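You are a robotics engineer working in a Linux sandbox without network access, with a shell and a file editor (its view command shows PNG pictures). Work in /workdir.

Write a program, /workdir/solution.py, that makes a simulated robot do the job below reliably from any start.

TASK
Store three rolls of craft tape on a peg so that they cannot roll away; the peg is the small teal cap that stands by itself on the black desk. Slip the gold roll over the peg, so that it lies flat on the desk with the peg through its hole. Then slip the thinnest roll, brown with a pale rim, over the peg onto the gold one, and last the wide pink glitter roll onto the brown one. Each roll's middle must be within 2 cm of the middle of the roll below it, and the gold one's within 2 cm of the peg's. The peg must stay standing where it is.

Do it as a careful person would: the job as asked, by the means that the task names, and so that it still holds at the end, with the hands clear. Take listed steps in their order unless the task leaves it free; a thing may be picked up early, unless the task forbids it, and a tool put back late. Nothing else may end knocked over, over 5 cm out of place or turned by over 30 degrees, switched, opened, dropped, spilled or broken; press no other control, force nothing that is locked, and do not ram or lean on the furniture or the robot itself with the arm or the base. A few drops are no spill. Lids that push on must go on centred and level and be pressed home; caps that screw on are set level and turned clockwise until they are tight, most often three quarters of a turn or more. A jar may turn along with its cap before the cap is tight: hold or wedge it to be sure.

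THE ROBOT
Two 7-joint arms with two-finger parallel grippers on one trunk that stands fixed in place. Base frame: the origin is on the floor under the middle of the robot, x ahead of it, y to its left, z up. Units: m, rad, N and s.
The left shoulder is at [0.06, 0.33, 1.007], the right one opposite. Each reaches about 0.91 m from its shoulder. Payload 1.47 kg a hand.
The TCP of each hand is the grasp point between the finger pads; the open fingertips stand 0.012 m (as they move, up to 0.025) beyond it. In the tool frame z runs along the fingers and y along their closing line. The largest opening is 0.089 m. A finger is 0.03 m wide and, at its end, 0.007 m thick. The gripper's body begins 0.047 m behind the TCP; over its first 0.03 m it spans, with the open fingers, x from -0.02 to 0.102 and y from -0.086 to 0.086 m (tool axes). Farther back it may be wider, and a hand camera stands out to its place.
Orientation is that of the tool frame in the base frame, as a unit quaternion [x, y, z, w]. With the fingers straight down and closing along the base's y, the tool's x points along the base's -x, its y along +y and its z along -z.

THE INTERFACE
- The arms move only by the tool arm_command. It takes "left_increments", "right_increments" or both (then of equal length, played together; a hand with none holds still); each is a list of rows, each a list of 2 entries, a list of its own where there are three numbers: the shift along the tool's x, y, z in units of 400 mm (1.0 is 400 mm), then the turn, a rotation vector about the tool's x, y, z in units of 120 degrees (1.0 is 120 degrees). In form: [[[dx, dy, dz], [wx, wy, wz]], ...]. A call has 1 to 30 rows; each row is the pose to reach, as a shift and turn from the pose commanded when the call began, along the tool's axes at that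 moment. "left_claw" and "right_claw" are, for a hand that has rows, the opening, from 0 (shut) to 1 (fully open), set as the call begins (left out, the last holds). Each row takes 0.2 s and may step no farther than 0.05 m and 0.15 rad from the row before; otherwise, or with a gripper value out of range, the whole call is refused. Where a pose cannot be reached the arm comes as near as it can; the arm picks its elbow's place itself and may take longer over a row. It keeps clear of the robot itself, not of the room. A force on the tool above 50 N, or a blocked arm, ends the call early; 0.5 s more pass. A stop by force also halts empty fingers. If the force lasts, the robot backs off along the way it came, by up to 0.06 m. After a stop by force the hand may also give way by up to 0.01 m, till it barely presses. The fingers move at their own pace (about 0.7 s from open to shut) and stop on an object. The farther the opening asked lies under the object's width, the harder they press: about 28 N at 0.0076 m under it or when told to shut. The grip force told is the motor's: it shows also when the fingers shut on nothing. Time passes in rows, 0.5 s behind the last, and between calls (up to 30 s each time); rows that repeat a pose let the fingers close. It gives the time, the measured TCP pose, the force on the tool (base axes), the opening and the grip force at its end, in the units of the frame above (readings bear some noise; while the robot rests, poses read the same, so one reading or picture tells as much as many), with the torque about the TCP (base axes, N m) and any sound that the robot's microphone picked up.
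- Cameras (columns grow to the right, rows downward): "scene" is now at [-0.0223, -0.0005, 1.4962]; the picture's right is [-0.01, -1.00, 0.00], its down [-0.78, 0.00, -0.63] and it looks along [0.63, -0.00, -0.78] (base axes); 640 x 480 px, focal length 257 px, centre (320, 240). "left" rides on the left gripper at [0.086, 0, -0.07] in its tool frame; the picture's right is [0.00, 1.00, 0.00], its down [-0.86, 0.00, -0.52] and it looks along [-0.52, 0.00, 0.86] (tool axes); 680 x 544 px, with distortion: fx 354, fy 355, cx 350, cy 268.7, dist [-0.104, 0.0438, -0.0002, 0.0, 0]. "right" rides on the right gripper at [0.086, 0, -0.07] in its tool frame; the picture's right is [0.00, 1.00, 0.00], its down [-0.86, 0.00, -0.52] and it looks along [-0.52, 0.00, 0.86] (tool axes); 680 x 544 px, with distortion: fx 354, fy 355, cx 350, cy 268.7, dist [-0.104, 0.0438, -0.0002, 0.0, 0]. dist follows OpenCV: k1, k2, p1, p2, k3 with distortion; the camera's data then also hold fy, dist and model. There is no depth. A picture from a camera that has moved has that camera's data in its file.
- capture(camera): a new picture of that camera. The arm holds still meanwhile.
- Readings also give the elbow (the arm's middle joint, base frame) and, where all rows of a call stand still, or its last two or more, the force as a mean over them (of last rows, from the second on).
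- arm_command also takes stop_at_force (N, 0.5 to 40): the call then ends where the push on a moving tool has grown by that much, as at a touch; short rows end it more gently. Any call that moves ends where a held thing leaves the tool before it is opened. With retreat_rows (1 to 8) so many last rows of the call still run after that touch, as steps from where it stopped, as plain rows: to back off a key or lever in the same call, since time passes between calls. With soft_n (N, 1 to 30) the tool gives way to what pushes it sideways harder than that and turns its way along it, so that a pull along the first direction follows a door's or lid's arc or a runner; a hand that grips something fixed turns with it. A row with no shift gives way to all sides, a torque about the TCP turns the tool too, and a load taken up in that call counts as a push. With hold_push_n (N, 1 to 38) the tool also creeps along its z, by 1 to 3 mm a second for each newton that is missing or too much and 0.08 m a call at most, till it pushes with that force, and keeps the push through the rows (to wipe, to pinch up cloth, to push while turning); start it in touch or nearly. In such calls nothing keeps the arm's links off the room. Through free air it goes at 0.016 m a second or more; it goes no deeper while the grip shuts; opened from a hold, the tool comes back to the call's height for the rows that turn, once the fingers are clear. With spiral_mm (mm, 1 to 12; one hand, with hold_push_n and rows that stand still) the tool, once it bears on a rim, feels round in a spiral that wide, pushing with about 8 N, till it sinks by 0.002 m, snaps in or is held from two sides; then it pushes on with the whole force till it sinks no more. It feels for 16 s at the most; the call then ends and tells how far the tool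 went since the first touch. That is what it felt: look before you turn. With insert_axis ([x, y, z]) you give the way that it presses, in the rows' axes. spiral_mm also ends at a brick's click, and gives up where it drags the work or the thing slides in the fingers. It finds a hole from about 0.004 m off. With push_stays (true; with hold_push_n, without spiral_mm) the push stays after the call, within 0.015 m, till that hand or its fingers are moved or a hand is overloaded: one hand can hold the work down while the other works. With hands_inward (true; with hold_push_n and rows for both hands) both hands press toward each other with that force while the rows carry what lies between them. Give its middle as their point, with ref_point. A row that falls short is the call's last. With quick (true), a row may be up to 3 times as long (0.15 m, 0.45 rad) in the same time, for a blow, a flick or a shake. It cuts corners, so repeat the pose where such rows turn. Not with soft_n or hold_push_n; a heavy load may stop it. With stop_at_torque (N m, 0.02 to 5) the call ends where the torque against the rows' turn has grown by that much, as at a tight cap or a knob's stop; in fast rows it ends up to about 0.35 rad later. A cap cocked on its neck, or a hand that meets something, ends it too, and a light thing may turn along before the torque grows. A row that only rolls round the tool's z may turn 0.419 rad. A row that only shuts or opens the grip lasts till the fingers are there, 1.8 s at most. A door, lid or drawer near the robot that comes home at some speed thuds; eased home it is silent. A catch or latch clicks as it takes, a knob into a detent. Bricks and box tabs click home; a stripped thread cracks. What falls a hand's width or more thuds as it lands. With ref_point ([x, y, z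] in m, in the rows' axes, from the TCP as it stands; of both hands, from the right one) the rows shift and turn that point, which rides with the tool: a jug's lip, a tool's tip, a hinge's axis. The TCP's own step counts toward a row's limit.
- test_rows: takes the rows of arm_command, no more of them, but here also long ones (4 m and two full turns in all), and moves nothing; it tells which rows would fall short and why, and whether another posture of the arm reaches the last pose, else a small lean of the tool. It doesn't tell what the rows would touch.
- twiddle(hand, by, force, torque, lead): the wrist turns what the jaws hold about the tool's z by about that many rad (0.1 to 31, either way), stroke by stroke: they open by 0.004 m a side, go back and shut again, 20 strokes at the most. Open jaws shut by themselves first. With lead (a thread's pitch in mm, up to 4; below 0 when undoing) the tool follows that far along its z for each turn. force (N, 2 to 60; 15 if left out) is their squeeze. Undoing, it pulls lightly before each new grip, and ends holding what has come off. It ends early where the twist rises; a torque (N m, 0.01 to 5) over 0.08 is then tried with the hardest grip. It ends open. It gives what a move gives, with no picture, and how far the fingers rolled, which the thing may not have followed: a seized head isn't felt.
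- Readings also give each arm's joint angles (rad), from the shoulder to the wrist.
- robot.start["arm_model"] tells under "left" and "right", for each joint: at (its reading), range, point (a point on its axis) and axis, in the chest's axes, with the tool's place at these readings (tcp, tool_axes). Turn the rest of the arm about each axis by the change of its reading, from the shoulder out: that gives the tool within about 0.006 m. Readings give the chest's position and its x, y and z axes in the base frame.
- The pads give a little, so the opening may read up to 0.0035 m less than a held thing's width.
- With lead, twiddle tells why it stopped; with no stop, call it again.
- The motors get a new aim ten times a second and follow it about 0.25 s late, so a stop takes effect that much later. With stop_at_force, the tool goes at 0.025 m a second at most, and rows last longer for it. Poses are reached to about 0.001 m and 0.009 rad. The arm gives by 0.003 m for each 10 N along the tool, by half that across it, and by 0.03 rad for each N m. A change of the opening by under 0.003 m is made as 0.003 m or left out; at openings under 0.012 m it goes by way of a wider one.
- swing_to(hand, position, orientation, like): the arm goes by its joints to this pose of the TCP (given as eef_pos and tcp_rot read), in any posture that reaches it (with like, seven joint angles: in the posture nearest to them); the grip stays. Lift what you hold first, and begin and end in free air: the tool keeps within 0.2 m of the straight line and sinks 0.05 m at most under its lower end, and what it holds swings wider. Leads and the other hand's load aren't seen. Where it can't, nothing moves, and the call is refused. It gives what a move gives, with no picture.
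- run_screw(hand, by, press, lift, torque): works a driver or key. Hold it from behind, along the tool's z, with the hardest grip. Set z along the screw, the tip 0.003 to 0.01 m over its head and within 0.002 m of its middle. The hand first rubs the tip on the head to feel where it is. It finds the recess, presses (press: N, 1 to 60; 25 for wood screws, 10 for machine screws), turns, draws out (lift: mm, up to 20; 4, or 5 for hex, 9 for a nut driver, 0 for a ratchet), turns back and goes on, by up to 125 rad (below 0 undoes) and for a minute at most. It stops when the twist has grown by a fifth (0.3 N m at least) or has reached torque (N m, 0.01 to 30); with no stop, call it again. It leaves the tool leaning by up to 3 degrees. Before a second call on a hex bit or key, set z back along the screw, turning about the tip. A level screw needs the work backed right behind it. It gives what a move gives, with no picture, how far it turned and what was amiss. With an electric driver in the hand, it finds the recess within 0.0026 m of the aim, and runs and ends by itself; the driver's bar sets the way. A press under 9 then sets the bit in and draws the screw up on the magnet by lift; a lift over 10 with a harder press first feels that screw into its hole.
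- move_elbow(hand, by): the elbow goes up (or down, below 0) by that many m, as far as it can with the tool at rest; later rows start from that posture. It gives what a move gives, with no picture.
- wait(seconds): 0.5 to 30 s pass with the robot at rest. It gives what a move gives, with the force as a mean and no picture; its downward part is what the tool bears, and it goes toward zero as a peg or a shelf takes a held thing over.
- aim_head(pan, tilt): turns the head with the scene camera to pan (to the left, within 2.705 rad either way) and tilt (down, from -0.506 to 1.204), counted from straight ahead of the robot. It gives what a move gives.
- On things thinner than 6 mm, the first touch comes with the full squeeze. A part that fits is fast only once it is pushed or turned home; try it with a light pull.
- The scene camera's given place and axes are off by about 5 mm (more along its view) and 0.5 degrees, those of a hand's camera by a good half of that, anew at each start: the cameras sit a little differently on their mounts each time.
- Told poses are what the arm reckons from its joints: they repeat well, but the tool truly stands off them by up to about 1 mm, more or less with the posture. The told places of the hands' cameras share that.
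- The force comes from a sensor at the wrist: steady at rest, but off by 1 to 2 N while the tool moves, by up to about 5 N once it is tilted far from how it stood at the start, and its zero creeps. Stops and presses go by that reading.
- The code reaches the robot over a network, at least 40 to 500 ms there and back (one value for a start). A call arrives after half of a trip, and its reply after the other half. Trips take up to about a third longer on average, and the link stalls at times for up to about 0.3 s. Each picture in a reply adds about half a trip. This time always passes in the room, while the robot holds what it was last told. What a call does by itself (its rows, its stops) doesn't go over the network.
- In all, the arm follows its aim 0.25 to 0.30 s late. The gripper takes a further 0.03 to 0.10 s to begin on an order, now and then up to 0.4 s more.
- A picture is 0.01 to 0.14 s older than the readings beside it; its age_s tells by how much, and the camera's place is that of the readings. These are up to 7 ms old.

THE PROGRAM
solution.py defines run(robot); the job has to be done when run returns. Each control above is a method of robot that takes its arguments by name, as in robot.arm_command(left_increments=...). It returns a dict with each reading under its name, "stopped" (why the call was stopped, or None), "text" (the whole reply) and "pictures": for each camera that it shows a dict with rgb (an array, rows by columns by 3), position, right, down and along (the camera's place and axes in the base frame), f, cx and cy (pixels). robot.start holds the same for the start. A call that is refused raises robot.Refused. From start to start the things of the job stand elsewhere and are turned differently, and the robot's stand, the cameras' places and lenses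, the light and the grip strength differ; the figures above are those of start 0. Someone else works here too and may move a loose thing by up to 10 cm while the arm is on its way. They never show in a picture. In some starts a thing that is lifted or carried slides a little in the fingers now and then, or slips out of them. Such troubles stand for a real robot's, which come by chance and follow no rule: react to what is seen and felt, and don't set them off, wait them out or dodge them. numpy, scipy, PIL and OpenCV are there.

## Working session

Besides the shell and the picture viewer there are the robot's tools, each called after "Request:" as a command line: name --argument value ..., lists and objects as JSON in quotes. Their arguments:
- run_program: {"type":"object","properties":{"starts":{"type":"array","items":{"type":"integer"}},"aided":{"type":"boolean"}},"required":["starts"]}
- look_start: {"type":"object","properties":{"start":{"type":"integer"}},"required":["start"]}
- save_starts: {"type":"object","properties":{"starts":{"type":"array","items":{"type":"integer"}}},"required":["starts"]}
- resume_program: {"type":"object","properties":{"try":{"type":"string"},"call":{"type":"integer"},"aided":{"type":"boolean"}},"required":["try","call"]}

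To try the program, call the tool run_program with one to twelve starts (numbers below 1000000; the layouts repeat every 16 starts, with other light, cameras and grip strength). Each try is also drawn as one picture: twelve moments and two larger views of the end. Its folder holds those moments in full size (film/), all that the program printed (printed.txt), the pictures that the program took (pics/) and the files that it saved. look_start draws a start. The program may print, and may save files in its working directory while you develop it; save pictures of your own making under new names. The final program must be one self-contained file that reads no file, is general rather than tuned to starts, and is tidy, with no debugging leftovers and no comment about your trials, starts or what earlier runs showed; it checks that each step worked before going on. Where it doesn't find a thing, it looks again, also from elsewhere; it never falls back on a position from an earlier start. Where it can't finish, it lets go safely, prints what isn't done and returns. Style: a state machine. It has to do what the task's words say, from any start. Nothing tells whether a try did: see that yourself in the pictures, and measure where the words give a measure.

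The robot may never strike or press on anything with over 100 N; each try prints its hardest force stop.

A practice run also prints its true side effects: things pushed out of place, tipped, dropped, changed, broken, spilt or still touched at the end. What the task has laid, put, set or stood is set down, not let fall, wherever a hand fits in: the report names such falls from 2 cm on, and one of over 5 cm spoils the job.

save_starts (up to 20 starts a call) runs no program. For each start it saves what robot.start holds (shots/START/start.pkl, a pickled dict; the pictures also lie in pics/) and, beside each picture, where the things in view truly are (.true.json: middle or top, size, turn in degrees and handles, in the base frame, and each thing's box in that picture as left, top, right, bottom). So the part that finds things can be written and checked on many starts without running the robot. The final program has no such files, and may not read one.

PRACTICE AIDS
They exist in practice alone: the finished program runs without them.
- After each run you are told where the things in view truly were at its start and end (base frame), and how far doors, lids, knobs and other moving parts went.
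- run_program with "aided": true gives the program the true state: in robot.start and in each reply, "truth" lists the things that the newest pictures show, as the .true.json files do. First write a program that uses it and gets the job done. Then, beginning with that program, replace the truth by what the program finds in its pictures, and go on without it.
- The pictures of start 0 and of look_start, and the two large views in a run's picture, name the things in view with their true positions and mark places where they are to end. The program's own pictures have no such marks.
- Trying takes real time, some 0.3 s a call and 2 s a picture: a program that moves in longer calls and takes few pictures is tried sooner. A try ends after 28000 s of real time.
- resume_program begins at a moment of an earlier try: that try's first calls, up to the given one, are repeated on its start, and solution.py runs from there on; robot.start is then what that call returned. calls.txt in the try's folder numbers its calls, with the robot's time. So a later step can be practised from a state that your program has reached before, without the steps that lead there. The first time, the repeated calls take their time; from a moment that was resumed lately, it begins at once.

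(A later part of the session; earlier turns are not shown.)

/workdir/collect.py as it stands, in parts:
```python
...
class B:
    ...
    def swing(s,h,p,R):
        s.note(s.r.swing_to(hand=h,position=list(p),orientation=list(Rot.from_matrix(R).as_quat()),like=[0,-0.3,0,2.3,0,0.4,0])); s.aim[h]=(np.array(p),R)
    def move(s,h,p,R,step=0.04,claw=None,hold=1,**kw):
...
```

Request:
run_program --starts '[2,6,13,19]' --aided true

```text
start 2: the program ran to its end; ended at 165 s after 130 calls; force stops 0; side effects: none; picture: runs/005_start2/film.png
truly, at the start (base frame, m): foil washi tape middle [0.716, -0.294, 0.756], turned 171.0 degrees; desk front strip top [0.74, 0.15, 0.75], turned -90.0 degrees; lettered washi tape middle [0.702, 0.299, 0.754], turned -92.0 degrees; glitter washi tape middle [0.832, 0.028, 0.758], turned 177.0 degrees
truly, at the end (base frame, m): foil washi tape middle [0.741, -0.1, 0.756], turned -170.0 degrees; desk front strip top [0.74, 0.15, 0.75], turned -90.0 degrees; lettered washi tape middle [0.741, -0.1, 0.767], turned -116.0 degrees; glitter washi tape middle [0.741, -0.099, 0.779], turned 166.0 degrees; glue stick middle [0.74, 0.65, 0.791], turned -90.0 degrees
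truly, parts that move: ink pad lid turns from 0 (shut) to 180 (open) degrees: 180 at the start, 180 to 180 on the way, 180 at the end; stapler arm turns from 0 (shut) to 9 (open) degrees: -0 at the start, -0 to -0 on the way, -0 at the end
gold right 45 [0.    0.055 0.436 0.124] [0.    0.326 0.495 0.102]
 desk 0.751 w 0.0416 23.4
   close [-0.8  2.1 -1.1] tilt 0 w 0.0416 [0.74, -0.1, 0.795]
brown left 45 [ 0.    -0.048  0.422  0.236] [ 0.    -0.564  0.578  0.088]
 desk 0.7502 w 0.0384 18.4
STOP stopped in row 6 (left hand): the held thing left the tool; the commanded pose is now the measured one
   near [-11.6  65.8 -47.5] tilt 0 w 0.0301 [0.7, 0.238, 0.754]
NOT PLACED {'name': 'lettered washi tape', 'centre': [0.7, 0.238, 0.754], 'size': [0.038, 0.038, 0.008], 'yaw': -98.0, 'tilt': 0, 'foot_top_z': [0.75, 0.758]}
brown left 45 [ 0.    -0.143  0.426  0.186] [ 0.    -0.564  0.578  0.088]
MOVED lettered washi tape [0.7, 0.238, 0.754] [0.692, 0.151, 0.754] 0 at hover brown
 desk 0.7504 w 0.0301 0.0
   lifted [  4.2 -87.7 -46.8] tilt 0 w 0.0301 [0.692, 0.151, 0.754]
NOT PLACED {'name': 'lettered washi tape', 'centre': [0.692, 0.151, 0.754], 'size': [0.038, 0.038, 0.008], 'yaw': -99.0, 'tilt': 0, 'foot_top_z': [0.75, 0.758]}
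brown left 45 [ 0.    -0.276  0.436  0.135] [ 0.    -0.564  0.578  0.088]
 desk 0.7502 w 0.039 20.2
pink left 45 [ 0.    -0.373  0.604  0.067] [ 0.    -0.564  0.576  1.   ]
 desk 0.7502 w 0.0397 19.6

start 6: the program ran to its end; ended at 124 s after 95 calls; force stops 0; side effects: none; picture: runs/005_start6/film.png
truly, at the start (base frame, m): foil washi tape middle [0.8, -0.01, 0.756], turned -4.0 degrees; desk front strip top [0.74, 0.2, 0.75], turned -90.0 degrees; lettered washi tape middle [0.724, 0.104, 0.754], turned -144.0 degrees; glitter washi tape middle [0.861, -0.105, 0.758], turned -167.0 degrees; glue stick cap middle [0.74, -0.05, 0.767], turned -90.0 degrees
truly, at the end (base frame, m): foil washi tape middle [0.74, -0.049, 0.756], turned -5.0 degrees; desk front strip top [0.74, 0.2, 0.75], turned -90.0 degrees; lettered washi tape middle [0.739, -0.048, 0.767], turned -152.0 degrees; glitter washi tape middle [0.739, -0.049, 0.779], turned -160.0 degrees
gold right 45 [0.214 0.408 0.581 0.014] [0.    0.391 0.512 0.073]
 desk 0.75 w 0.0408 26.9
brown left 45 [ 0.    -0.328  0.479  0.092] [ 0.    -0.51   0.552  0.097]
 desk 0.75 w 0.0393 22.9
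pink right 45 [0.    0.274 0.607 0.029] [0.    0.391 0.508 1.   ]
 desk 0.7501 w 0.0388 22.4

start 13: the program ran to its end; ended at 149 s after 130 calls; force stops 0; side effects: none; picture: runs/005_start13/film.png
truly, at the start (base frame, m): foil washi tape middle [0.665, -0.295, 0.756], turned 149.0 degrees; desk front strip top [0.74, 0.15, 0.75], turned -90.0 degrees; lettered washi tape middle [0.857, -0.019, 0.754], turned -74.0 degrees; glitter washi tape middle [0.796, 0.206, 0.758], turned -113.0 degrees; glue stick cap middle [0.74, -0.1, 0.767], turned -90.0 degrees
truly, at the end (base frame, m): foil washi tape middle [0.74, -0.1, 0.756], turned 161.0 degrees; desk front strip top [0.74, 0.15, 0.75], turned -90.0 degrees; lettered washi tape middle [0.74, -0.1, 0.767], turned -76.0 degrees; glitter washi tape middle [0.74, -0.1, 0.779], turned -119.0 degrees
truly, parts that move: ink pad lid turns from 0 (shut) to 180 (open) degrees: 180 at the start, 180 to 180 on the way, 180 at the end
gold right 45 [0.    0.058 0.386 0.149] [0.    0.326 0.495 0.099]
MOVED foil washi tape [0.665, -0.295, 0.756] [0.654, -0.237, 0.756] 0 at hover gold
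 desk 0.7504 w 0.03 0.1
   lifted [ -7.8  59.  -47.5] tilt 0 w 0.03 [0.654, -0.237, 0.756]
NOT PLACED {'name': 'foil washi tape', 'centre': [0.654, -0.237, 0.756], 'size': [0.04, 0.04, 0.013], 'yaw': 150.0, 'tilt': 0, 'foot_top_z': [0.75, 0.763]}
gold right 45 [0.    0.155 0.382 0.108] [0.    0.326 0.495 0.099]
 desk 0.7503 w 0.0416 27.7
brown right 45 [1.994 0.372 0.63  0.04 ] [0.    0.326 0.492 0.249]
 desk 0.7502 w 0.0392 21.5
pink left 45 [ 0.    -0.167  0.523  0.225] [ 0.    -0.564  0.576  1.   ]
 desk 0.7514 w 0.0397 24.1
STOP stopped in row 4 (left hand): the held thing left the tool; the commanded pose is now the measured one
   near [  4.3  51.5 -47.3] tilt 0 w 0.03 [0.792, 0.205, 0.758]
NOT PLACED {'name': 'glitter washi tape', 'centre': [0.792, 0.205, 0.758], 'size': [0.038, 0.038, 0.017], 'yaw': -93.0, 'tilt': 0, 'foot_top_z': [0.75, 0.767]}
pink left 45 [ 0.    -0.169  0.519  0.224] [ 0.    -0.564  0.576  1.   ]
 desk 0.7514 w 0.0392 22.7
   seated [-1.1  1.4 -3.2] tilt 1 w 0.0389 [0.74, -0.1, 0.779]

start 19: the program ran to its end; ended at 170 s after 113 calls; force stops 0; side effects: none; picture: runs/005_start19/film.png
truly, at the start (base frame, m): foil washi tape middle [0.593, -0.383, 0.756], turned -125.0 degrees; desk front strip top [0.64, 0.2, 0.75], turned -90.0 degrees; lettered washi tape middle [0.617, 0.025, 0.754], turned -42.0 degrees; glitter washi tape middle [0.53, 0.147, 0.758], turned -77.0 degrees; glue stick cap middle [0.64, -0.05, 0.767], turned -90.0 degrees
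truly, at the end (base frame, m): foil washi tape middle [0.641, -0.05, 0.756], turned -96.0 degrees; desk front strip top [0.64, 0.2, 0.75], turned -90.0 degrees; lettered washi tape middle [0.641, -0.051, 0.767], turned -44.0 degrees; glitter washi tape middle [0.64, -0.051, 0.779], turned -92.0 degrees; box lid middle [0.885, 0.295, 0.847], turned -90.0 degrees; eye patch sachet middle [0.87, -0.435, 0.754], turned -85.0 degrees; gift box middle [0.885, 0.295, 0.798], turned -90.0 degrees; ink pad middle [0.89, 0.414, 0.757], turned 0.0 degrees; face mask sachet middle [0.879, -0.525, 0.751], turned -88.0 degrees; ink pad lid middle [0.89, 0.487, 0.754], turned to 180.0 degrees (shut 0.0, open 180.0)
truly, parts that move: ink pad lid turns from 0 (shut) to 180 (open) degrees: 180 at the start, 180 to 180 on the way, 180 at the end
gold right 45 [ 0.    -0.099  0.319  0.258] [0.    0.45  0.423 0.02 ]
 desk 0.7505 w 0.0405 26.3
STOP stopped in row 10 (right hand): the held thing left the tool; the commanded pose is now the measured one
   near [-27.  -61.4 -46.7] tilt 0 w 0.03 [0.586, -0.172, 0.756]
NOT PLACED {'name': 'foil washi tape', 'centre': [0.586, -0.172, 0.756], 'size': [0.04, 0.04, 0.013], 'yaw': -104.0, 'tilt': 0, 'foot_top_z': [0.75, 0.763]}
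gold right 45 [0.    0.292 0.332 0.08 ] [0.    0.45  0.423 0.02 ]
 desk 0.7504 w 0.0405 26.3
brown left 45 [ 0.    -0.501  0.414  0.023] [ 0.    -0.58   0.468  0.11 ]
 desk 0.7503 w 0.0396 23.5
pink left 45 [ 0.    -0.371  0.29   0.168] [ 0.    -0.58   0.467  1.   ]
 desk 0.7503 w 0.0388 22.5
   over [-0.4  0.7 -1.4] tilt 2 w 0.0384 [0.64, -0.049, 0.804]
   close [-0.1  1.  -1.7] tilt 2 w 0.0384 [0.64, -0.05, 0.796]
   seated [ 0.1 -0.  -1.2] tilt 2 w 0.0384 [0.64, -0.051, 0.78]
```

```bash
cd /workdir; cat > mv.py <<'E'
import pickle,glob,numpy as np,sys
np.set_printoptions(precision=2,suppress=True,linewidth=200)
E=[]
for f in sorted(glob.glob('runs/005*/log.pkl')):
    log,mv=pickle.load(open(f,'rb'))
    for h,p0,p,p1,w,st,j,F in mv:
        if not st: E.append(np.r_[np.linalg.norm(p-p0)*1000,(p1-p)*1000,w*1000])
E=np.array(E); print(E[:34]); print(E.std(0),np.abs(E).max(0))
E
python3 mv.py; ls runs/005_start2; ls runs/005_start2/pics | wc -l; python3 -c "
import pickle;print(len(pickle.load(open('runs/005_start2/log.pkl','rb'))[0]))"; df -h . | tail -1
```

```text
[[160.39   0.     0.1   -0.2    4.42  -2.9   -0.7 ]
 [310.04  -0.01   0.06  -0.34  -3.71   3.16   0.76]
 [  7.26   0.26   0.04   0.26   1.62  -0.11  -3.34]
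 [  3.8    0.49  -0.24   0.36   1.31  -4.75  -2.03]
 [245.22  -0.4   -0.29  -0.74  -2.92  -1.34   1.63]
 [ 77.39   0.12   0.27   0.06  -4.76  -1.4    0.86]
 [  3.24  -0.48   0.37  -0.24  -4.76  -1.4    0.86]
 [  0.    -0.48   0.37  -0.24  -4.76  -1.4    0.86]
 [ 45.6   -0.08  -0.33  -0.04  -4.76  -1.4    0.86]
 [  0.     0.02  -0.33   0.06  -4.76  -1.4    0.86]
 [ 60.    -0.28  -0.23  -0.44  -2.92  -1.34   1.63]
 [ 72.8    0.03  -0.4   -0.14  -4.76  -1.4    0.86]
 [ 84.6   -0.19   0.22  -0.44  -1.44  -1.06   0.07]
 [ 77.39   0.25  -0.51  -1.04  -3.29  -1.2   -0.69]
 [  3.23   0.25   0.19  -0.03  -3.29  -1.2   -0.69]
 [  0.     0.25   0.19  -0.03  -3.29  -1.2   -0.69]
 [ 45.7   -0.05  -0.11  -0.14  -3.29  -1.2   -0.69]
 [120.36  -0.38   0.68   0.26  -4.1    2.63   2.88]
 [ 60.     0.19  -0.04  -0.04  -4.1    2.63   2.88]
 [  7.57   0.08  -0.     0.42  -4.1    2.63   2.88]
 [  0.     0.48   0.1    0.    -4.1    2.63   2.88]
 [ 60.    -0.12  -0.     0.4   -4.1    2.63   2.88]
 [ 72.8   -0.21   0.62   0.4   -3.35   2.75   1.06]
 [141.44   0.2   -0.92  -0.14  -2.57  -2.94   3.47]
 [ 77.39  -0.41  -0.06  -0.24  -0.75  -2.6    4.23]
 [  3.24  -0.31   0.04  -0.14  -2.57  -2.94   3.47]
 [  0.    -0.31   0.14  -0.24  -2.57  -2.94   3.47]
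 [ 45.8   -0.31  -0.06  -0.14  -2.57  -2.94   3.47]
 [200.61  -0.18  -0.12   0.06  -4.15  -3.77   0.23]
 [ 60.    -0.01  -0.34   0.26  -3.08  -3.6    2.81]
 [  8.73  -0.19  -0.23   0.08  -2.32  -3.47   0.99]
 [  0.    -0.19   0.17   0.    -2.32  -3.47   0.99]
 [ 60.    -0.19  -0.33   0.    -2.32  -3.47   0.99]
 [ 72.8    0.12   0.6    0.    -2.32  -3.47   0.99]]
[124.95   0.52   0.48   0.55   3.1    2.89   2.48] [578.62   3.06   1.47   3.09   7.84   9.58   7.37]
calls.txt
film
film.png
log.pkl
pics
printed.txt
solution.py
128
61
/dev/vda        252G  1.6G   80G   2% /
```

Request:
run_program --starts '[16,17,20,21,23,24,25,26]' --aided true

```text
start 16: the program ran to its end; ended at 127 s after 94 calls; force stops 0; side effects: none; picture: runs/006_start16/film.png
truly, at the start (base frame, m): foil washi tape middle [0.796, -0.257, 0.756], turned 73.0 degrees; desk front strip top [0.69, 0.2, 0.75], turned -90.0 degrees; lettered washi tape middle [0.794, 0.432, 0.754], turned -53.0 degrees; glitter washi tape middle [0.731, 0.157, 0.758], turned -2.0 degrees
truly, at the end (base frame, m): foil washi tape middle [0.69, -0.05, 0.756], turned 90.0 degrees; desk front strip top [0.69, 0.2, 0.75], turned -90.0 degrees; lettered washi tape middle [0.691, -0.051, 0.767], turned -92.0 degrees; glitter washi tape middle [0.69, -0.052, 0.779], turned -20.0 degrees; glue stick middle [0.69, 0.7, 0.791], turned -90.0 degrees
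truly, parts that move: ink pad lid turns from 0 (shut) to 180 (open) degrees: 180 at the start, 180 to 180 on the way, 180 at the end; stapler arm turns from 0 (shut) to 9 (open) degrees: -0 at the start, -0 to -0 on the way, -0 at the end
gold right 45 [0.    0.099 0.516 0.135] [0.    0.418 0.467 0.149]
 desk 0.7502 w 0.0412 28.2
brown left 45 [0.    0.138 0.518 0.18 ] [ 0.    -0.543  0.51   0.116]
 desk 0.7495 w 0.0384 27.6
pink left 45 [ 0.    -0.252  0.471  0.132] [ 0.    -0.543  0.508  1.   ]
 desk 0.7497 w 0.0396 25.0

start 17: the program ran to its end; ended at 157 s after 113 calls; force stops 0; side effects: none; picture: runs/006_start17/film.png
truly, at the start (base frame, m): foil washi tape middle [0.629, -0.401, 0.756], turned 2.0 degrees; desk front strip top [0.69, 0.2, 0.75], turned -90.0 degrees; lettered washi tape middle [0.772, 0.359, 0.754], turned 64.0 degrees; glitter washi tape middle [0.758, 0.012, 0.758], turned -133.0 degrees; glue stick cap middle [0.69, -0.05, 0.767], turned -90.0 degrees
truly, at the end (base frame, m): foil washi tape middle [0.691, -0.05, 0.756], turned 16.0 degrees; desk front strip top [0.69, 0.2, 0.75], turned -90.0 degrees; lettered washi tape middle [0.691, -0.051, 0.767], turned 36.0 degrees; glitter washi tape middle [0.687, -0.051, 0.779], turned -115.0 degrees; glue stick middle [0.69, 0.7, 0.791], turned -90.0 degrees
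truly, parts that move: ink pad lid turns from 0 (shut) to 180 (open) degrees: 180 at the start, 180 to 180 on the way, 180 at the end; stapler arm turns from 0 (shut) to 9 (open) degrees: -0 at the start, -0 to -0 on the way, -0 at the end
gold right 45 [ 0.    -0.124  0.355  0.278] [0.    0.418 0.467 0.049]
 desk 0.75 w 0.0417 28.0
STOP stopped in row 9 (right hand): the held thing left the tool; the commanded pose is now the measured one
   near [-21.7 -68.1 -47.4] tilt 0 w 0.03 [0.632, -0.227, 0.756]
NOT PLACED {'name': 'foil washi tape', 'centre': [0.632, -0.227, 0.756], 'size': [0.04, 0.04, 0.013], 'yaw': 2.0, 'tilt': 0, 'foot_top_z': [0.75, 0.763]}
gold right 45 [0.    0.178 0.363 0.13 ] [0.    0.418 0.467 0.049]
 desk 0.7501 w 0.0412 28.3
brown left 45 [0.    0.041 0.49  0.257] [ 0.    -0.543  0.51   0.034]
 desk 0.75 w 0.0384 21.1
   near [-0.3  0.6 -3.8] tilt 1 w 0.0384 [0.636, -0.019, 0.798]
   over [-0.5  0.4 -3.6] tilt 1 w 0.0384 [0.686, -0.051, 0.798]
   close [-0.4  0.1 -4.2] tilt 1 w 0.0384 [0.687, -0.051, 0.792]
   seated [-0.6  0.3 -3.5] tilt 0 w 0.0384 [0.687, -0.051, 0.789]
pink left 45 [ 0.524 -0.951  0.561  0.022] [ 0.    -0.543  0.508  1.   ]
 desk 0.7503 w 0.0395 25.7
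   near [ 2.3 -0.9 -0.6] tilt 0 w 0.0392 [0.637, -0.021, 0.805]
MOVED lettered washi tape [0.688, -0.051, 0.78] [0.691, -0.051, 0.767] 0 at over pink
   close [ 2.1  0.6 -0.6] tilt 1 w 0.0392 [0.687, -0.051, 0.797]

start 20: the program ran to its end; ended at 158 s after 95 calls; force stops 0; side effects: none; picture: runs/006_start20/film.png
truly, at the start (base frame, m): foil washi tape middle [0.651, -0.422, 0.756], turned -132.0 degrees; desk front strip top [0.69, 0.15, 0.75], turned -90.0 degrees; lettered washi tape middle [0.727, 0.122, 0.754], turned 132.0 degrees; glitter washi tape middle [0.587, -0.109, 0.758], turned -112.0 degrees; glue stick cap middle [0.69, -0.1, 0.767], turned -90.0 degrees
truly, at the end (base frame, m): foil washi tape middle [0.69, -0.1, 0.756], turned -103.0 degrees; desk front strip top [0.69, 0.15, 0.75], turned -90.0 degrees; lettered washi tape middle [0.691, -0.099, 0.767], turned 115.0 degrees; glitter washi tape middle [0.69, -0.1, 0.779], turned -114.0 degrees; glue stick middle [0.69, 0.65, 0.791], turned -90.0 degrees; glue stick cap middle [0.69, -0.1, 0.767], turned -90.0 degrees
truly, parts that move: ink pad lid turns from 0 (shut) to 180 (open) degrees: 180 at the start, 180 to 180 on the way, 180 at the end
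gold right 45 [ 0.    -0.154  0.379  0.216] [0.    0.35  0.449 0.038]
 desk 0.7499 w 0.0409 27.6
brown left 45 [ 0.    -0.302  0.476  0.15 ] [ 0.    -0.599  0.536  0.04 ]
 desk 0.7504 w 0.0384 27.6
pink right 45 [0.    0.397 0.353 0.061] [0.    0.35  0.444 1.   ]
 desk 0.75 w 0.0397 25.1

start 21: the program ran to its end; ended at 135 s after 111 calls; force stops 0; side effects: none; picture: runs/006_start21/film.png
truly, at the start (base frame, m): foil washi tape middle [0.654, -0.22, 0.756], turned 65.0 degrees; desk front strip top [0.74, 0.2, 0.75], turned -90.0 degrees; lettered washi tape middle [0.774, 0.33, 0.754], turned 92.0 degrees; glitter washi tape middle [0.659, 0.258, 0.758], turned -124.0 degrees; glue stick cap middle [0.74, -0.05, 0.767], turned -90.0 degrees
truly, at the end (base frame, m): foil washi tape middle [0.74, -0.05, 0.756], turned 71.0 degrees; desk front strip top [0.74, 0.2, 0.75], turned -90.0 degrees; lettered washi tape middle [0.74, -0.05, 0.767], turned 63.0 degrees; glitter washi tape middle [0.739, -0.05, 0.779], turned -147.0 degrees
truly, parts that move: ink pad lid turns from 0 (shut) to 180 (open) degrees: 180 at the start, 180 to 180 on the way, 180 at the end
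gold right 45 [0.    0.183 0.385 0.136] [0.    0.391 0.512 0.239]
MOVED foil washi tape [0.654, -0.22, 0.756] [0.661, -0.158, 0.756] 0 at hover gold
 desk 0.75 w 0.03 0.0
   lifted [ 18.7  59.6 -47.5] tilt 0 w 0.03 [0.661, -0.158, 0.756]
NOT PLACED {'name': 'foil washi tape', 'centre': [0.661, -0.158, 0.756], 'size': [0.04, 0.04, 0.013], 'yaw': 64.0, 'tilt': 0, 'foot_top_z': [0.75, 0.763]}
gold right 45 [0.    0.279 0.405 0.084] [0.    0.391 0.512 0.239]
 desk 0.7503 w 0.0417 27.9
brown left 45 [0.    0.    0.491 0.039] [ 0.    -0.51   0.552  0.202]
 desk 0.7501 w 0.0387 21.9
pink left 45 [ 0.    -0.12   0.384  0.247] [ 0.    -0.51   0.551  1.   ]
 desk 0.75 w 0.0387 22.7

start 23: the program ran to its end; ended at 126 s after 94 calls; force stops 0; side effects: none; picture: runs/006_start23/film.png
truly, at the start (base frame, m): foil washi tape middle [0.58, -0.373, 0.756], turned -145.0 degrees; desk front strip top [0.69, 0.25, 0.75], turned -90.0 degrees; lettered washi tape middle [0.641, 0.173, 0.754], turned -137.0 degrees; glitter washi tape middle [0.794, 0.011, 0.758], turned 102.0 degrees; glue stick cap middle [0.69, 0.0, 0.767], turned -90.0 degrees
truly, at the end (base frame, m): foil washi tape middle [0.69, -0.001, 0.756], turned -113.0 degrees; desk front strip top [0.69, 0.25, 0.75], turned -90.0 degrees; lettered washi tape middle [0.689, -0.001, 0.767], turned -149.0 degrees; glitter washi tape middle [0.689, 0.0, 0.779], turned 98.0 degrees
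gold right 45 [ 0.    -0.083  0.306  0.316] [0.    0.483 0.488 0.059]
 desk 0.7502 w 0.0417 27.6
brown left 45 [ 0.    -0.264  0.382  0.117] [ 0.    -0.483  0.486  0.055]
 desk 0.7498 w 0.0384 27.3
pink left 45 [ 0.    -0.41   0.576  0.02 ] [ 0.    -0.483  0.484  1.   ]
 desk 0.7501 w 0.0393 24.3

start 24: the program ran to its end; ended at 156 s after 138 calls; force stops 0; side effects: none; picture: runs/006_start24/film.png
truly, at the start (base frame, m): foil washi tape middle [0.69, -0.097, 0.756], turned -70.0 degrees; desk front strip top [0.64, 0.25, 0.75], turned -90.0 degrees; lettered washi tape middle [0.533, 0.477, 0.754], turned -29.0 degrees; glitter washi tape middle [0.745, 0.203, 0.758], turned -130.0 degrees; box lid middle [0.885, 0.345, 0.847], turned -90.0 degrees
truly, at the end (base frame, m): foil washi tape middle [0.641, 0.0, 0.756], turned -65.0 degrees; desk front strip top [0.64, 0.25, 0.75], turned -90.0 degrees; lettered washi tape middle [0.641, 0.0, 0.767], turned -90.0 degrees; glitter washi tape middle [0.64, 0.0, 0.779], turned -150.0 degrees; box lid middle [0.885, 0.345, 0.847], turned -90.0 degrees; eye patch sachet middle [0.87, -0.385, 0.754], turned -85.0 degrees; gift box middle [0.885, 0.345, 0.798], turned -90.0 degrees; face mask sachet middle [0.879, -0.474, 0.751], turned -88.0 degrees; ink pad middle [0.89, 0.464, 0.757], turned 0.0 degrees
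truly, parts that move: ink pad lid turns from 0 (shut) to 180 (open) degrees: 180 at the start, 180 to 180 on the way, 180 at the end; stapler arm turns from 0 (shut) to 9 (open) degrees: -0 at the start, -0 to -0 on the way, -0 at the end
MOVED foil washi tape [0.69, -0.097, 0.756] [0.741, -0.125, 0.756] 0 at approach gold
MOVED foil washi tape [0.741, -0.125, 0.756] [0.768, -0.14, 0.756] 0 at hover gold
gold right 45 [0.    0.262 0.51  0.09 ] [0.    0.517 0.446 0.173]
 desk 0.7496 w 0.0414 20.5
STOP stopped in row 5 (right hand): the held thing left the tool; the commanded pose is now the measured one
   near [ 42.5 -63.2 -47.1] tilt 0 w 0.03 [0.724, -0.114, 0.756]
NOT PLACED {'name': 'foil washi tape', 'centre': [0.724, -0.114, 0.756], 'size': [0.04, 0.04, 0.013], 'yaw': -77.0, 'tilt': 0, 'foot_top_z': [0.75, 0.763]}
gold right 45 [0.    0.315 0.476 0.052] [0.    0.517 0.446 0.173]
 desk 0.7497 w 0.041 20.9
brown left 45 [0.    0.301 0.282 0.274] [ 0.    -0.517  0.443  0.147]
 desk 0.7501 w 0.0395 18.7
STOP stopped in row 15 (left hand): the held thing left the tool; the commanded pose is now the measured one
   near [-30.7  44.3 -46.3] tilt 0 w 0.03 [0.574, 0.12, 0.754]
NOT PLACED {'name': 'lettered washi tape', 'centre': [0.574, 0.12, 0.754], 'size': [0.038, 0.038, 0.008], 'yaw': -79.0, 'tilt': 0, 'foot_top_z': [0.75, 0.758]}
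brown left 45 [ 0.    -0.388  0.338  0.08 ] [ 0.    -0.517  0.443  0.147]
 desk 0.7501 w 0.0388 20.4
   near [-0.4  0.  -4.7] tilt 1 w 0.0384 [0.587, 0.03, 0.796]
   over [-0.8 -0.6 -4.9] tilt 1 w 0.0384 [0.639, 0.0, 0.796]
   close [-0.9 -0.3 -4.9] tilt 1 w 0.0384 [0.64, 0.0, 0.792]
   seated [-0.3  0.1 -4.6] tilt 0 w 0.0384 [0.641, 0.0, 0.767]
pink left 45 [ 0.    -0.183  0.474  0.13 ] [ 0.    -0.517  0.441  1.   ]
 desk 0.7499 w 0.0384 17.1

start 25: the program ran to its end; ended at 152 s after 132 calls; force stops 0; side effects: none; picture: runs/006_start25/film.png
truly, at the start (base frame, m): foil washi tape middle [0.542, -0.125, 0.756], turned 94.0 degrees; desk front strip top [0.64, 0.2, 0.75], turned -90.0 degrees; lettered washi tape middle [0.567, 0.364, 0.754], turned -121.0 degrees; glitter washi tape middle [0.625, 0.294, 0.758], turned 91.0 degrees; glue stick cap middle [0.64, -0.05, 0.767], turned -90.0 degrees; bead bracelet middle [0.86, -0.074, 0.755], turned -90.0 degrees; review notepad middle [0.879, -0.202, 0.752], turned -89.0 degrees; flower ruler middle [0.901, -0.126, 0.751], turned -89.0 degrees; reading sticker middle [0.868, -0.006, 0.75], turned -90.0 degrees; chilli sticker sheet middle [0.889, -0.32, 0.75], its own corners [[0.798, -0.26, 0.75], [0.8, -0.383, 0.751], [0.979, -0.38, 0.75], [0.977, -0.257, 0.75]], 100% lying open; blossom note pack middle [0.867, 0.069, 0.751], turned -90.0 degrees
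truly, at the end (base frame, m): foil washi tape middle [0.64, -0.05, 0.756], turned 93.0 degrees; desk front strip top [0.64, 0.2, 0.75], turned -90.0 degrees; lettered washi tape middle [0.641, -0.051, 0.767], turned -150.0 degrees; glitter washi tape middle [0.64, -0.05, 0.779], turned 56.0 degrees; glue stick middle [0.64, 0.7, 0.791], turned -90.0 degrees; box lid middle [0.885, 0.295, 0.847], turned -90.0 degrees; eye patch sachet middle [0.87, -0.435, 0.754], turned -85.0 degrees; gift box middle [0.885, 0.295, 0.798], turned -90.0 degrees; ink pad middle [0.89, 0.414, 0.757], turned 0.0 degrees; face mask sachet middle [0.879, -0.525, 0.751], turned -88.0 degrees
truly, parts that move: ink pad lid turns from 0 (shut) to 180 (open) degrees: 180 at the start, 180 to 180 on the way, 180 at the end; stapler arm turns from 0 (shut) to 9 (open) degrees: -0 at the start, -0 to -0 on the way, -0 at the end
gold right 45 [0.    0.402 0.308 0.088] [0.    0.45  0.423 0.274]
 desk 0.7501 w 0.0416 19.7
brown left 45 [0.    0.067 0.294 0.03 ] [ 0.    -0.58   0.468  0.233]
 desk 0.751 w 0.0388 16.0
   lifted [-0.3  2.4 -1.6] tilt 0 w 0.0388 [0.566, 0.366, 0.799]
STOP stopped in row 12 (left hand): the held thing left the tool; the commanded pose is now the measured one
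   near [-34.7  53.9 -48.3] tilt 0 w 0.0296 [0.581, 0.098, 0.754]
NOT PLACED {'name': 'lettered washi tape', 'centre': [0.581, 0.098, 0.754], 'size': [0.038, 0.038, 0.008], 'yaw': -141.0, 'tilt': 0, 'foot_top_z': [0.75, 0.758]}
brown left 45 [ 0.    -0.419  0.352  0.1  ] [ 0.    -0.58   0.468  0.233]
 desk 0.7506 w 0.0388 16.6
   near [ 1.4  2.5 -1. ] tilt 0 w 0.0388 [0.592, -0.016, 0.8]
   over [ 1.   2.3 -0.2] tilt 0 w 0.0388 [0.642, -0.049, 0.801]
   close [1.4 3.  0.1] tilt 0 w 0.0388 [0.641, -0.05, 0.792]
   seated [ 1.   3.3 -0.4] tilt 0 w 0.0388 [0.641, -0.05, 0.767]
pink left 45 [ 0.    -0.064  0.348  0.263] [ 0.    -0.58   0.467  1.   ]
 desk 0.7506 w 0.0388 16.5
   lifted [-0.8  2.1 -1.5] tilt 0 w 0.0388 [0.625, 0.296, 0.804]
STOP stopped in row 6 (left hand): the held thing left the tool; the commanded pose is now the measured one
   near [-14.2  80.1 -47.8] tilt 0 w 0.03 [0.619, 0.236, 0.758]
NOT PLACED {'name': 'glitter washi tape', 'centre': [0.619, 0.236, 0.758], 'size': [0.038, 0.038, 0.017], 'yaw': 78.0, 'tilt': 0, 'foot_top_z': [0.75, 0.767]}
pink left 45 [ 0.    -0.167  0.349  0.211] [ 0.    -0.58   0.467  1.   ]
 desk 0.7506 w 0.0384 16.2
   lifted [ 0.9  2.1 -2.2] tilt 0 w 0.0384 [0.62, 0.238, 0.803]
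   near [ 0.8  2.9 -0.7] tilt 0 w 0.0384 [0.592, -0.015, 0.804]
   over [ 1.5  2.6 -0.9] tilt 0 w 0.0384 [0.643, -0.048, 0.804]
   close [ 0.9  2.9 -0.8] tilt 0 w 0.0384 [0.64, -0.049, 0.796]
   seated [ 1.3  2.7 -0.9] tilt 0 w 0.0384 [0.64, -0.05, 0.779]

start 26: the program ran to its end; ended at 200 s after 113 calls; force stops 0; side effects: none; picture: runs/006_start26/film.png
truly, at the start (base frame, m): foil washi tape middle [0.644, -0.435, 0.756], turned 73.0 degrees; desk front strip top [0.69, 0.2, 0.75], turned -90.0 degrees; lettered washi tape middle [0.587, 0.43, 0.754], turned 149.0 degrees; glitter washi tape middle [0.718, 0.262, 0.758], turned -56.0 degrees; glue stick cap middle [0.69, -0.05, 0.767], turned -90.0 degrees
truly, at the end (base frame, m): foil washi tape middle [0.691, -0.05, 0.756], turned 118.0 degrees; desk front strip top [0.69, 0.2, 0.75], turned -90.0 degrees; lettered washi tape middle [0.69, -0.05, 0.767], turned 112.0 degrees; glitter washi tape middle [0.689, -0.05, 0.779], turned -81.0 degrees; glue stick middle [0.69, 0.7, 0.791], turned -90.0 degrees
truly, parts that move: stapler arm turns from 0 (shut) to 9 (open) degrees: -0 at the start, -0 to -0 on the way, -0 at the end; ink pad lid turns from 0 (shut) to 180 (open) degrees: 180 at the start, 180 to 180 on the way, 180 at the end
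gold right 45 [ 0.    -0.178  0.374  0.304] [0.    0.418 0.467 0.249]
 desk 0.7503 w 0.0413 23.9
STOP stopped in row 4 (right hand): the held thing left the tool; the commanded pose is now the measured one
   near [  5.6 -36.1 -47.1] tilt 0 w 0.03 [0.645, -0.428, 0.756]
NOT PLACED {'name': 'foil washi tape', 'centre': [0.645, -0.428, 0.756], 'size': [0.04, 0.04, 0.013], 'yaw': 85.0, 'tilt': 0, 'foot_top_z': [0.75, 0.763]}
gold right 45 [ 0.    -0.166  0.374  0.298] [0.    0.418 0.467 0.249]
 desk 0.7503 w 0.0408 24.0
brown left 45 [0.    0.188 0.32  0.15 ] [ 0.    -0.543  0.51   0.209]
 desk 0.7503 w 0.0396 20.5
pink left 45 [ 0.    -0.103  0.44   0.229] [ 0.    -0.543  0.508  1.   ]
 desk 0.7501 w 0.0396 20.2
```

```bash
cd /workdir; cat > data.py <<'E'
import pickle,glob,cv2,numpy as np,os
def load(pat='runs/00[56]*'):
    out=[]
    for d in sorted(glob.glob(pat)):
        if not os.path.exists(d+'/log.pkl'): continue
        log=pickle.load(open(d+'/log.pkl','rb'))[0]
        fs=[f for f in sorted(glob.glob(d+'/pics/*.png')) if not os.path.basename(f).startswith('000')]
        assert len(fs)==len(log),(d,len(fs),len(log))
        for f,l in zip(fs,log): l['file']=f; l['run']=d.split('/')[1]; out.append(l)
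    return out
def pic(l): return {**l['pic'],'rgb':cv2.imread(l['file'])[:,:,::-1]}
def sheet(ims,cols,out):
    ims=list(ims)
    while len(ims)%cols: ims.append(np.zeros_like(ims[0]))
    cv2.imwrite(out,np.vstack([np.hstack(ims[i:i+cols]) for i in range(0,len(ims),cols)]))
E
python3 - <<'E'
from data import *
D=load()
ims=[]
for tag in ('close gold','close brown','close pink','after pink'):
    seen=set()
    for l in D:
        if l['tag']==tag and l['run'] not in seen:
            seen.add(l['run']); im=cv2.imread(l['file'])[295:465,265:435].copy(); cv2.putText(im,l['run'][9:],(2,12),0,0.4,(0,255,0)); ims.append(im)
sheet(ims,8,'pics/a.png')
ims=[cv2.resize(cv2.imread(l['file']),None,fx=.34,fy=.34,interpolation=cv2.INTER_AREA) for l in D if l['tag']=='survey']
sheet(ims,6,'pics/b.png')
E
```

```text
(no output)
```

View /workdir/pics/a.png

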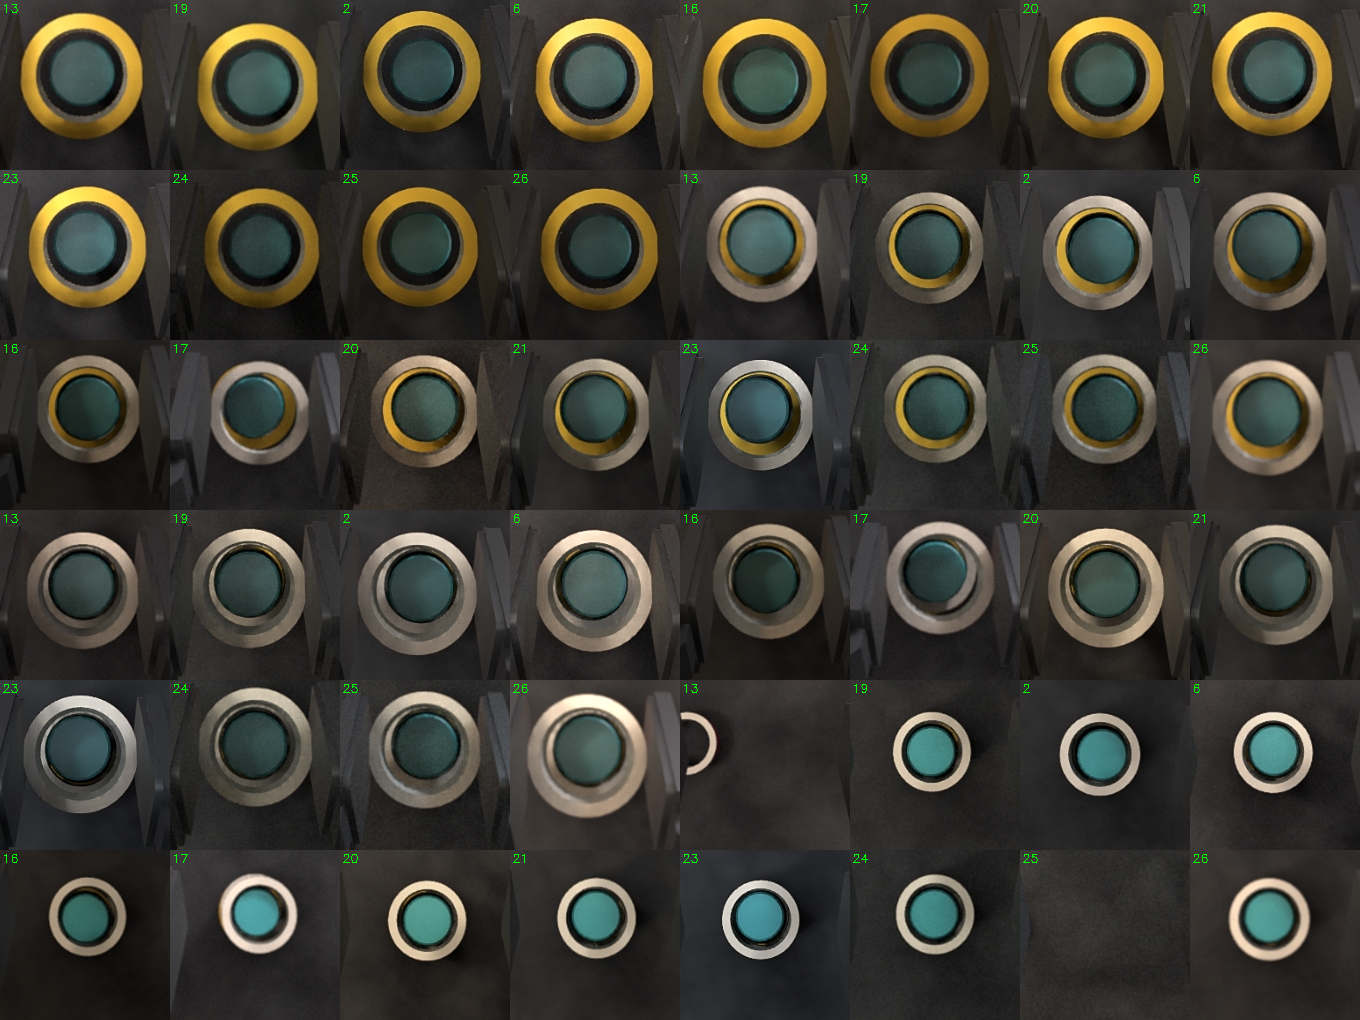

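View /workdir/pics/b.png

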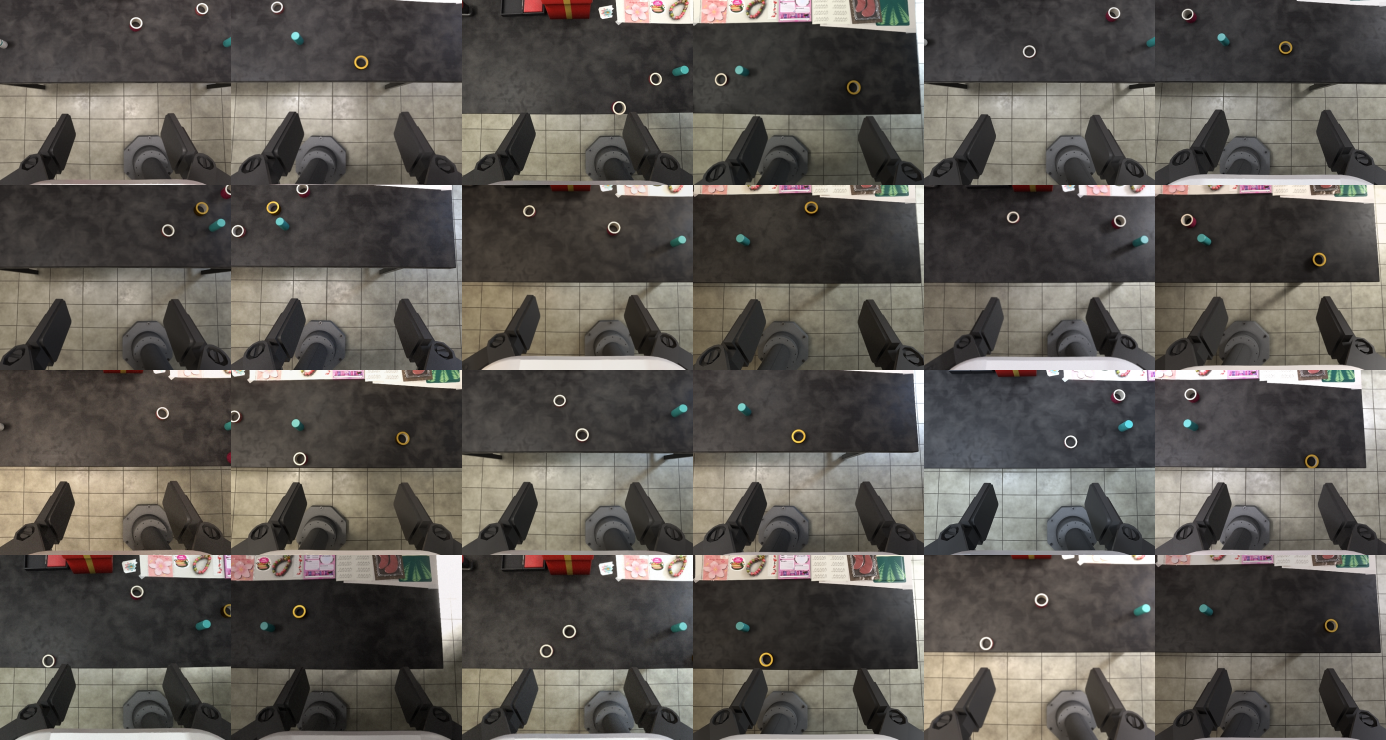

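```bash
cd /workdir; python3 - <<'E'
from data import *
D=load()
ims=[]
def proj(p,x):
    v=np.array([p['right'],p['down'],p['along']])@(x-p['position']); return int(p['cx']+p['f']*v[0]/v[2]),int(p['cy']+p['f']*v[1]/v[2])
for n in ('gold','brown','pink'):
    seen=set()
    for l in D:
        if l['tag']=='approach '+n and l['run'] not in seen:
            seen.add(l['run']); u,v=proj(l['pic'],np.array(l['truth'][n]['centre'])); im=cv2.resize(cv2.imread(l['file'])[v-50:v+50,u-50:u+50],(150,150),interpolation=cv2.INTER_CUBIC); cv2.putText(im,l['run'][9:],(2,12),0,0.4,(0,255,0)); ims.append(im)
sheet(ims,9,'pics/a.png')
E
```

```text
(no output)
```

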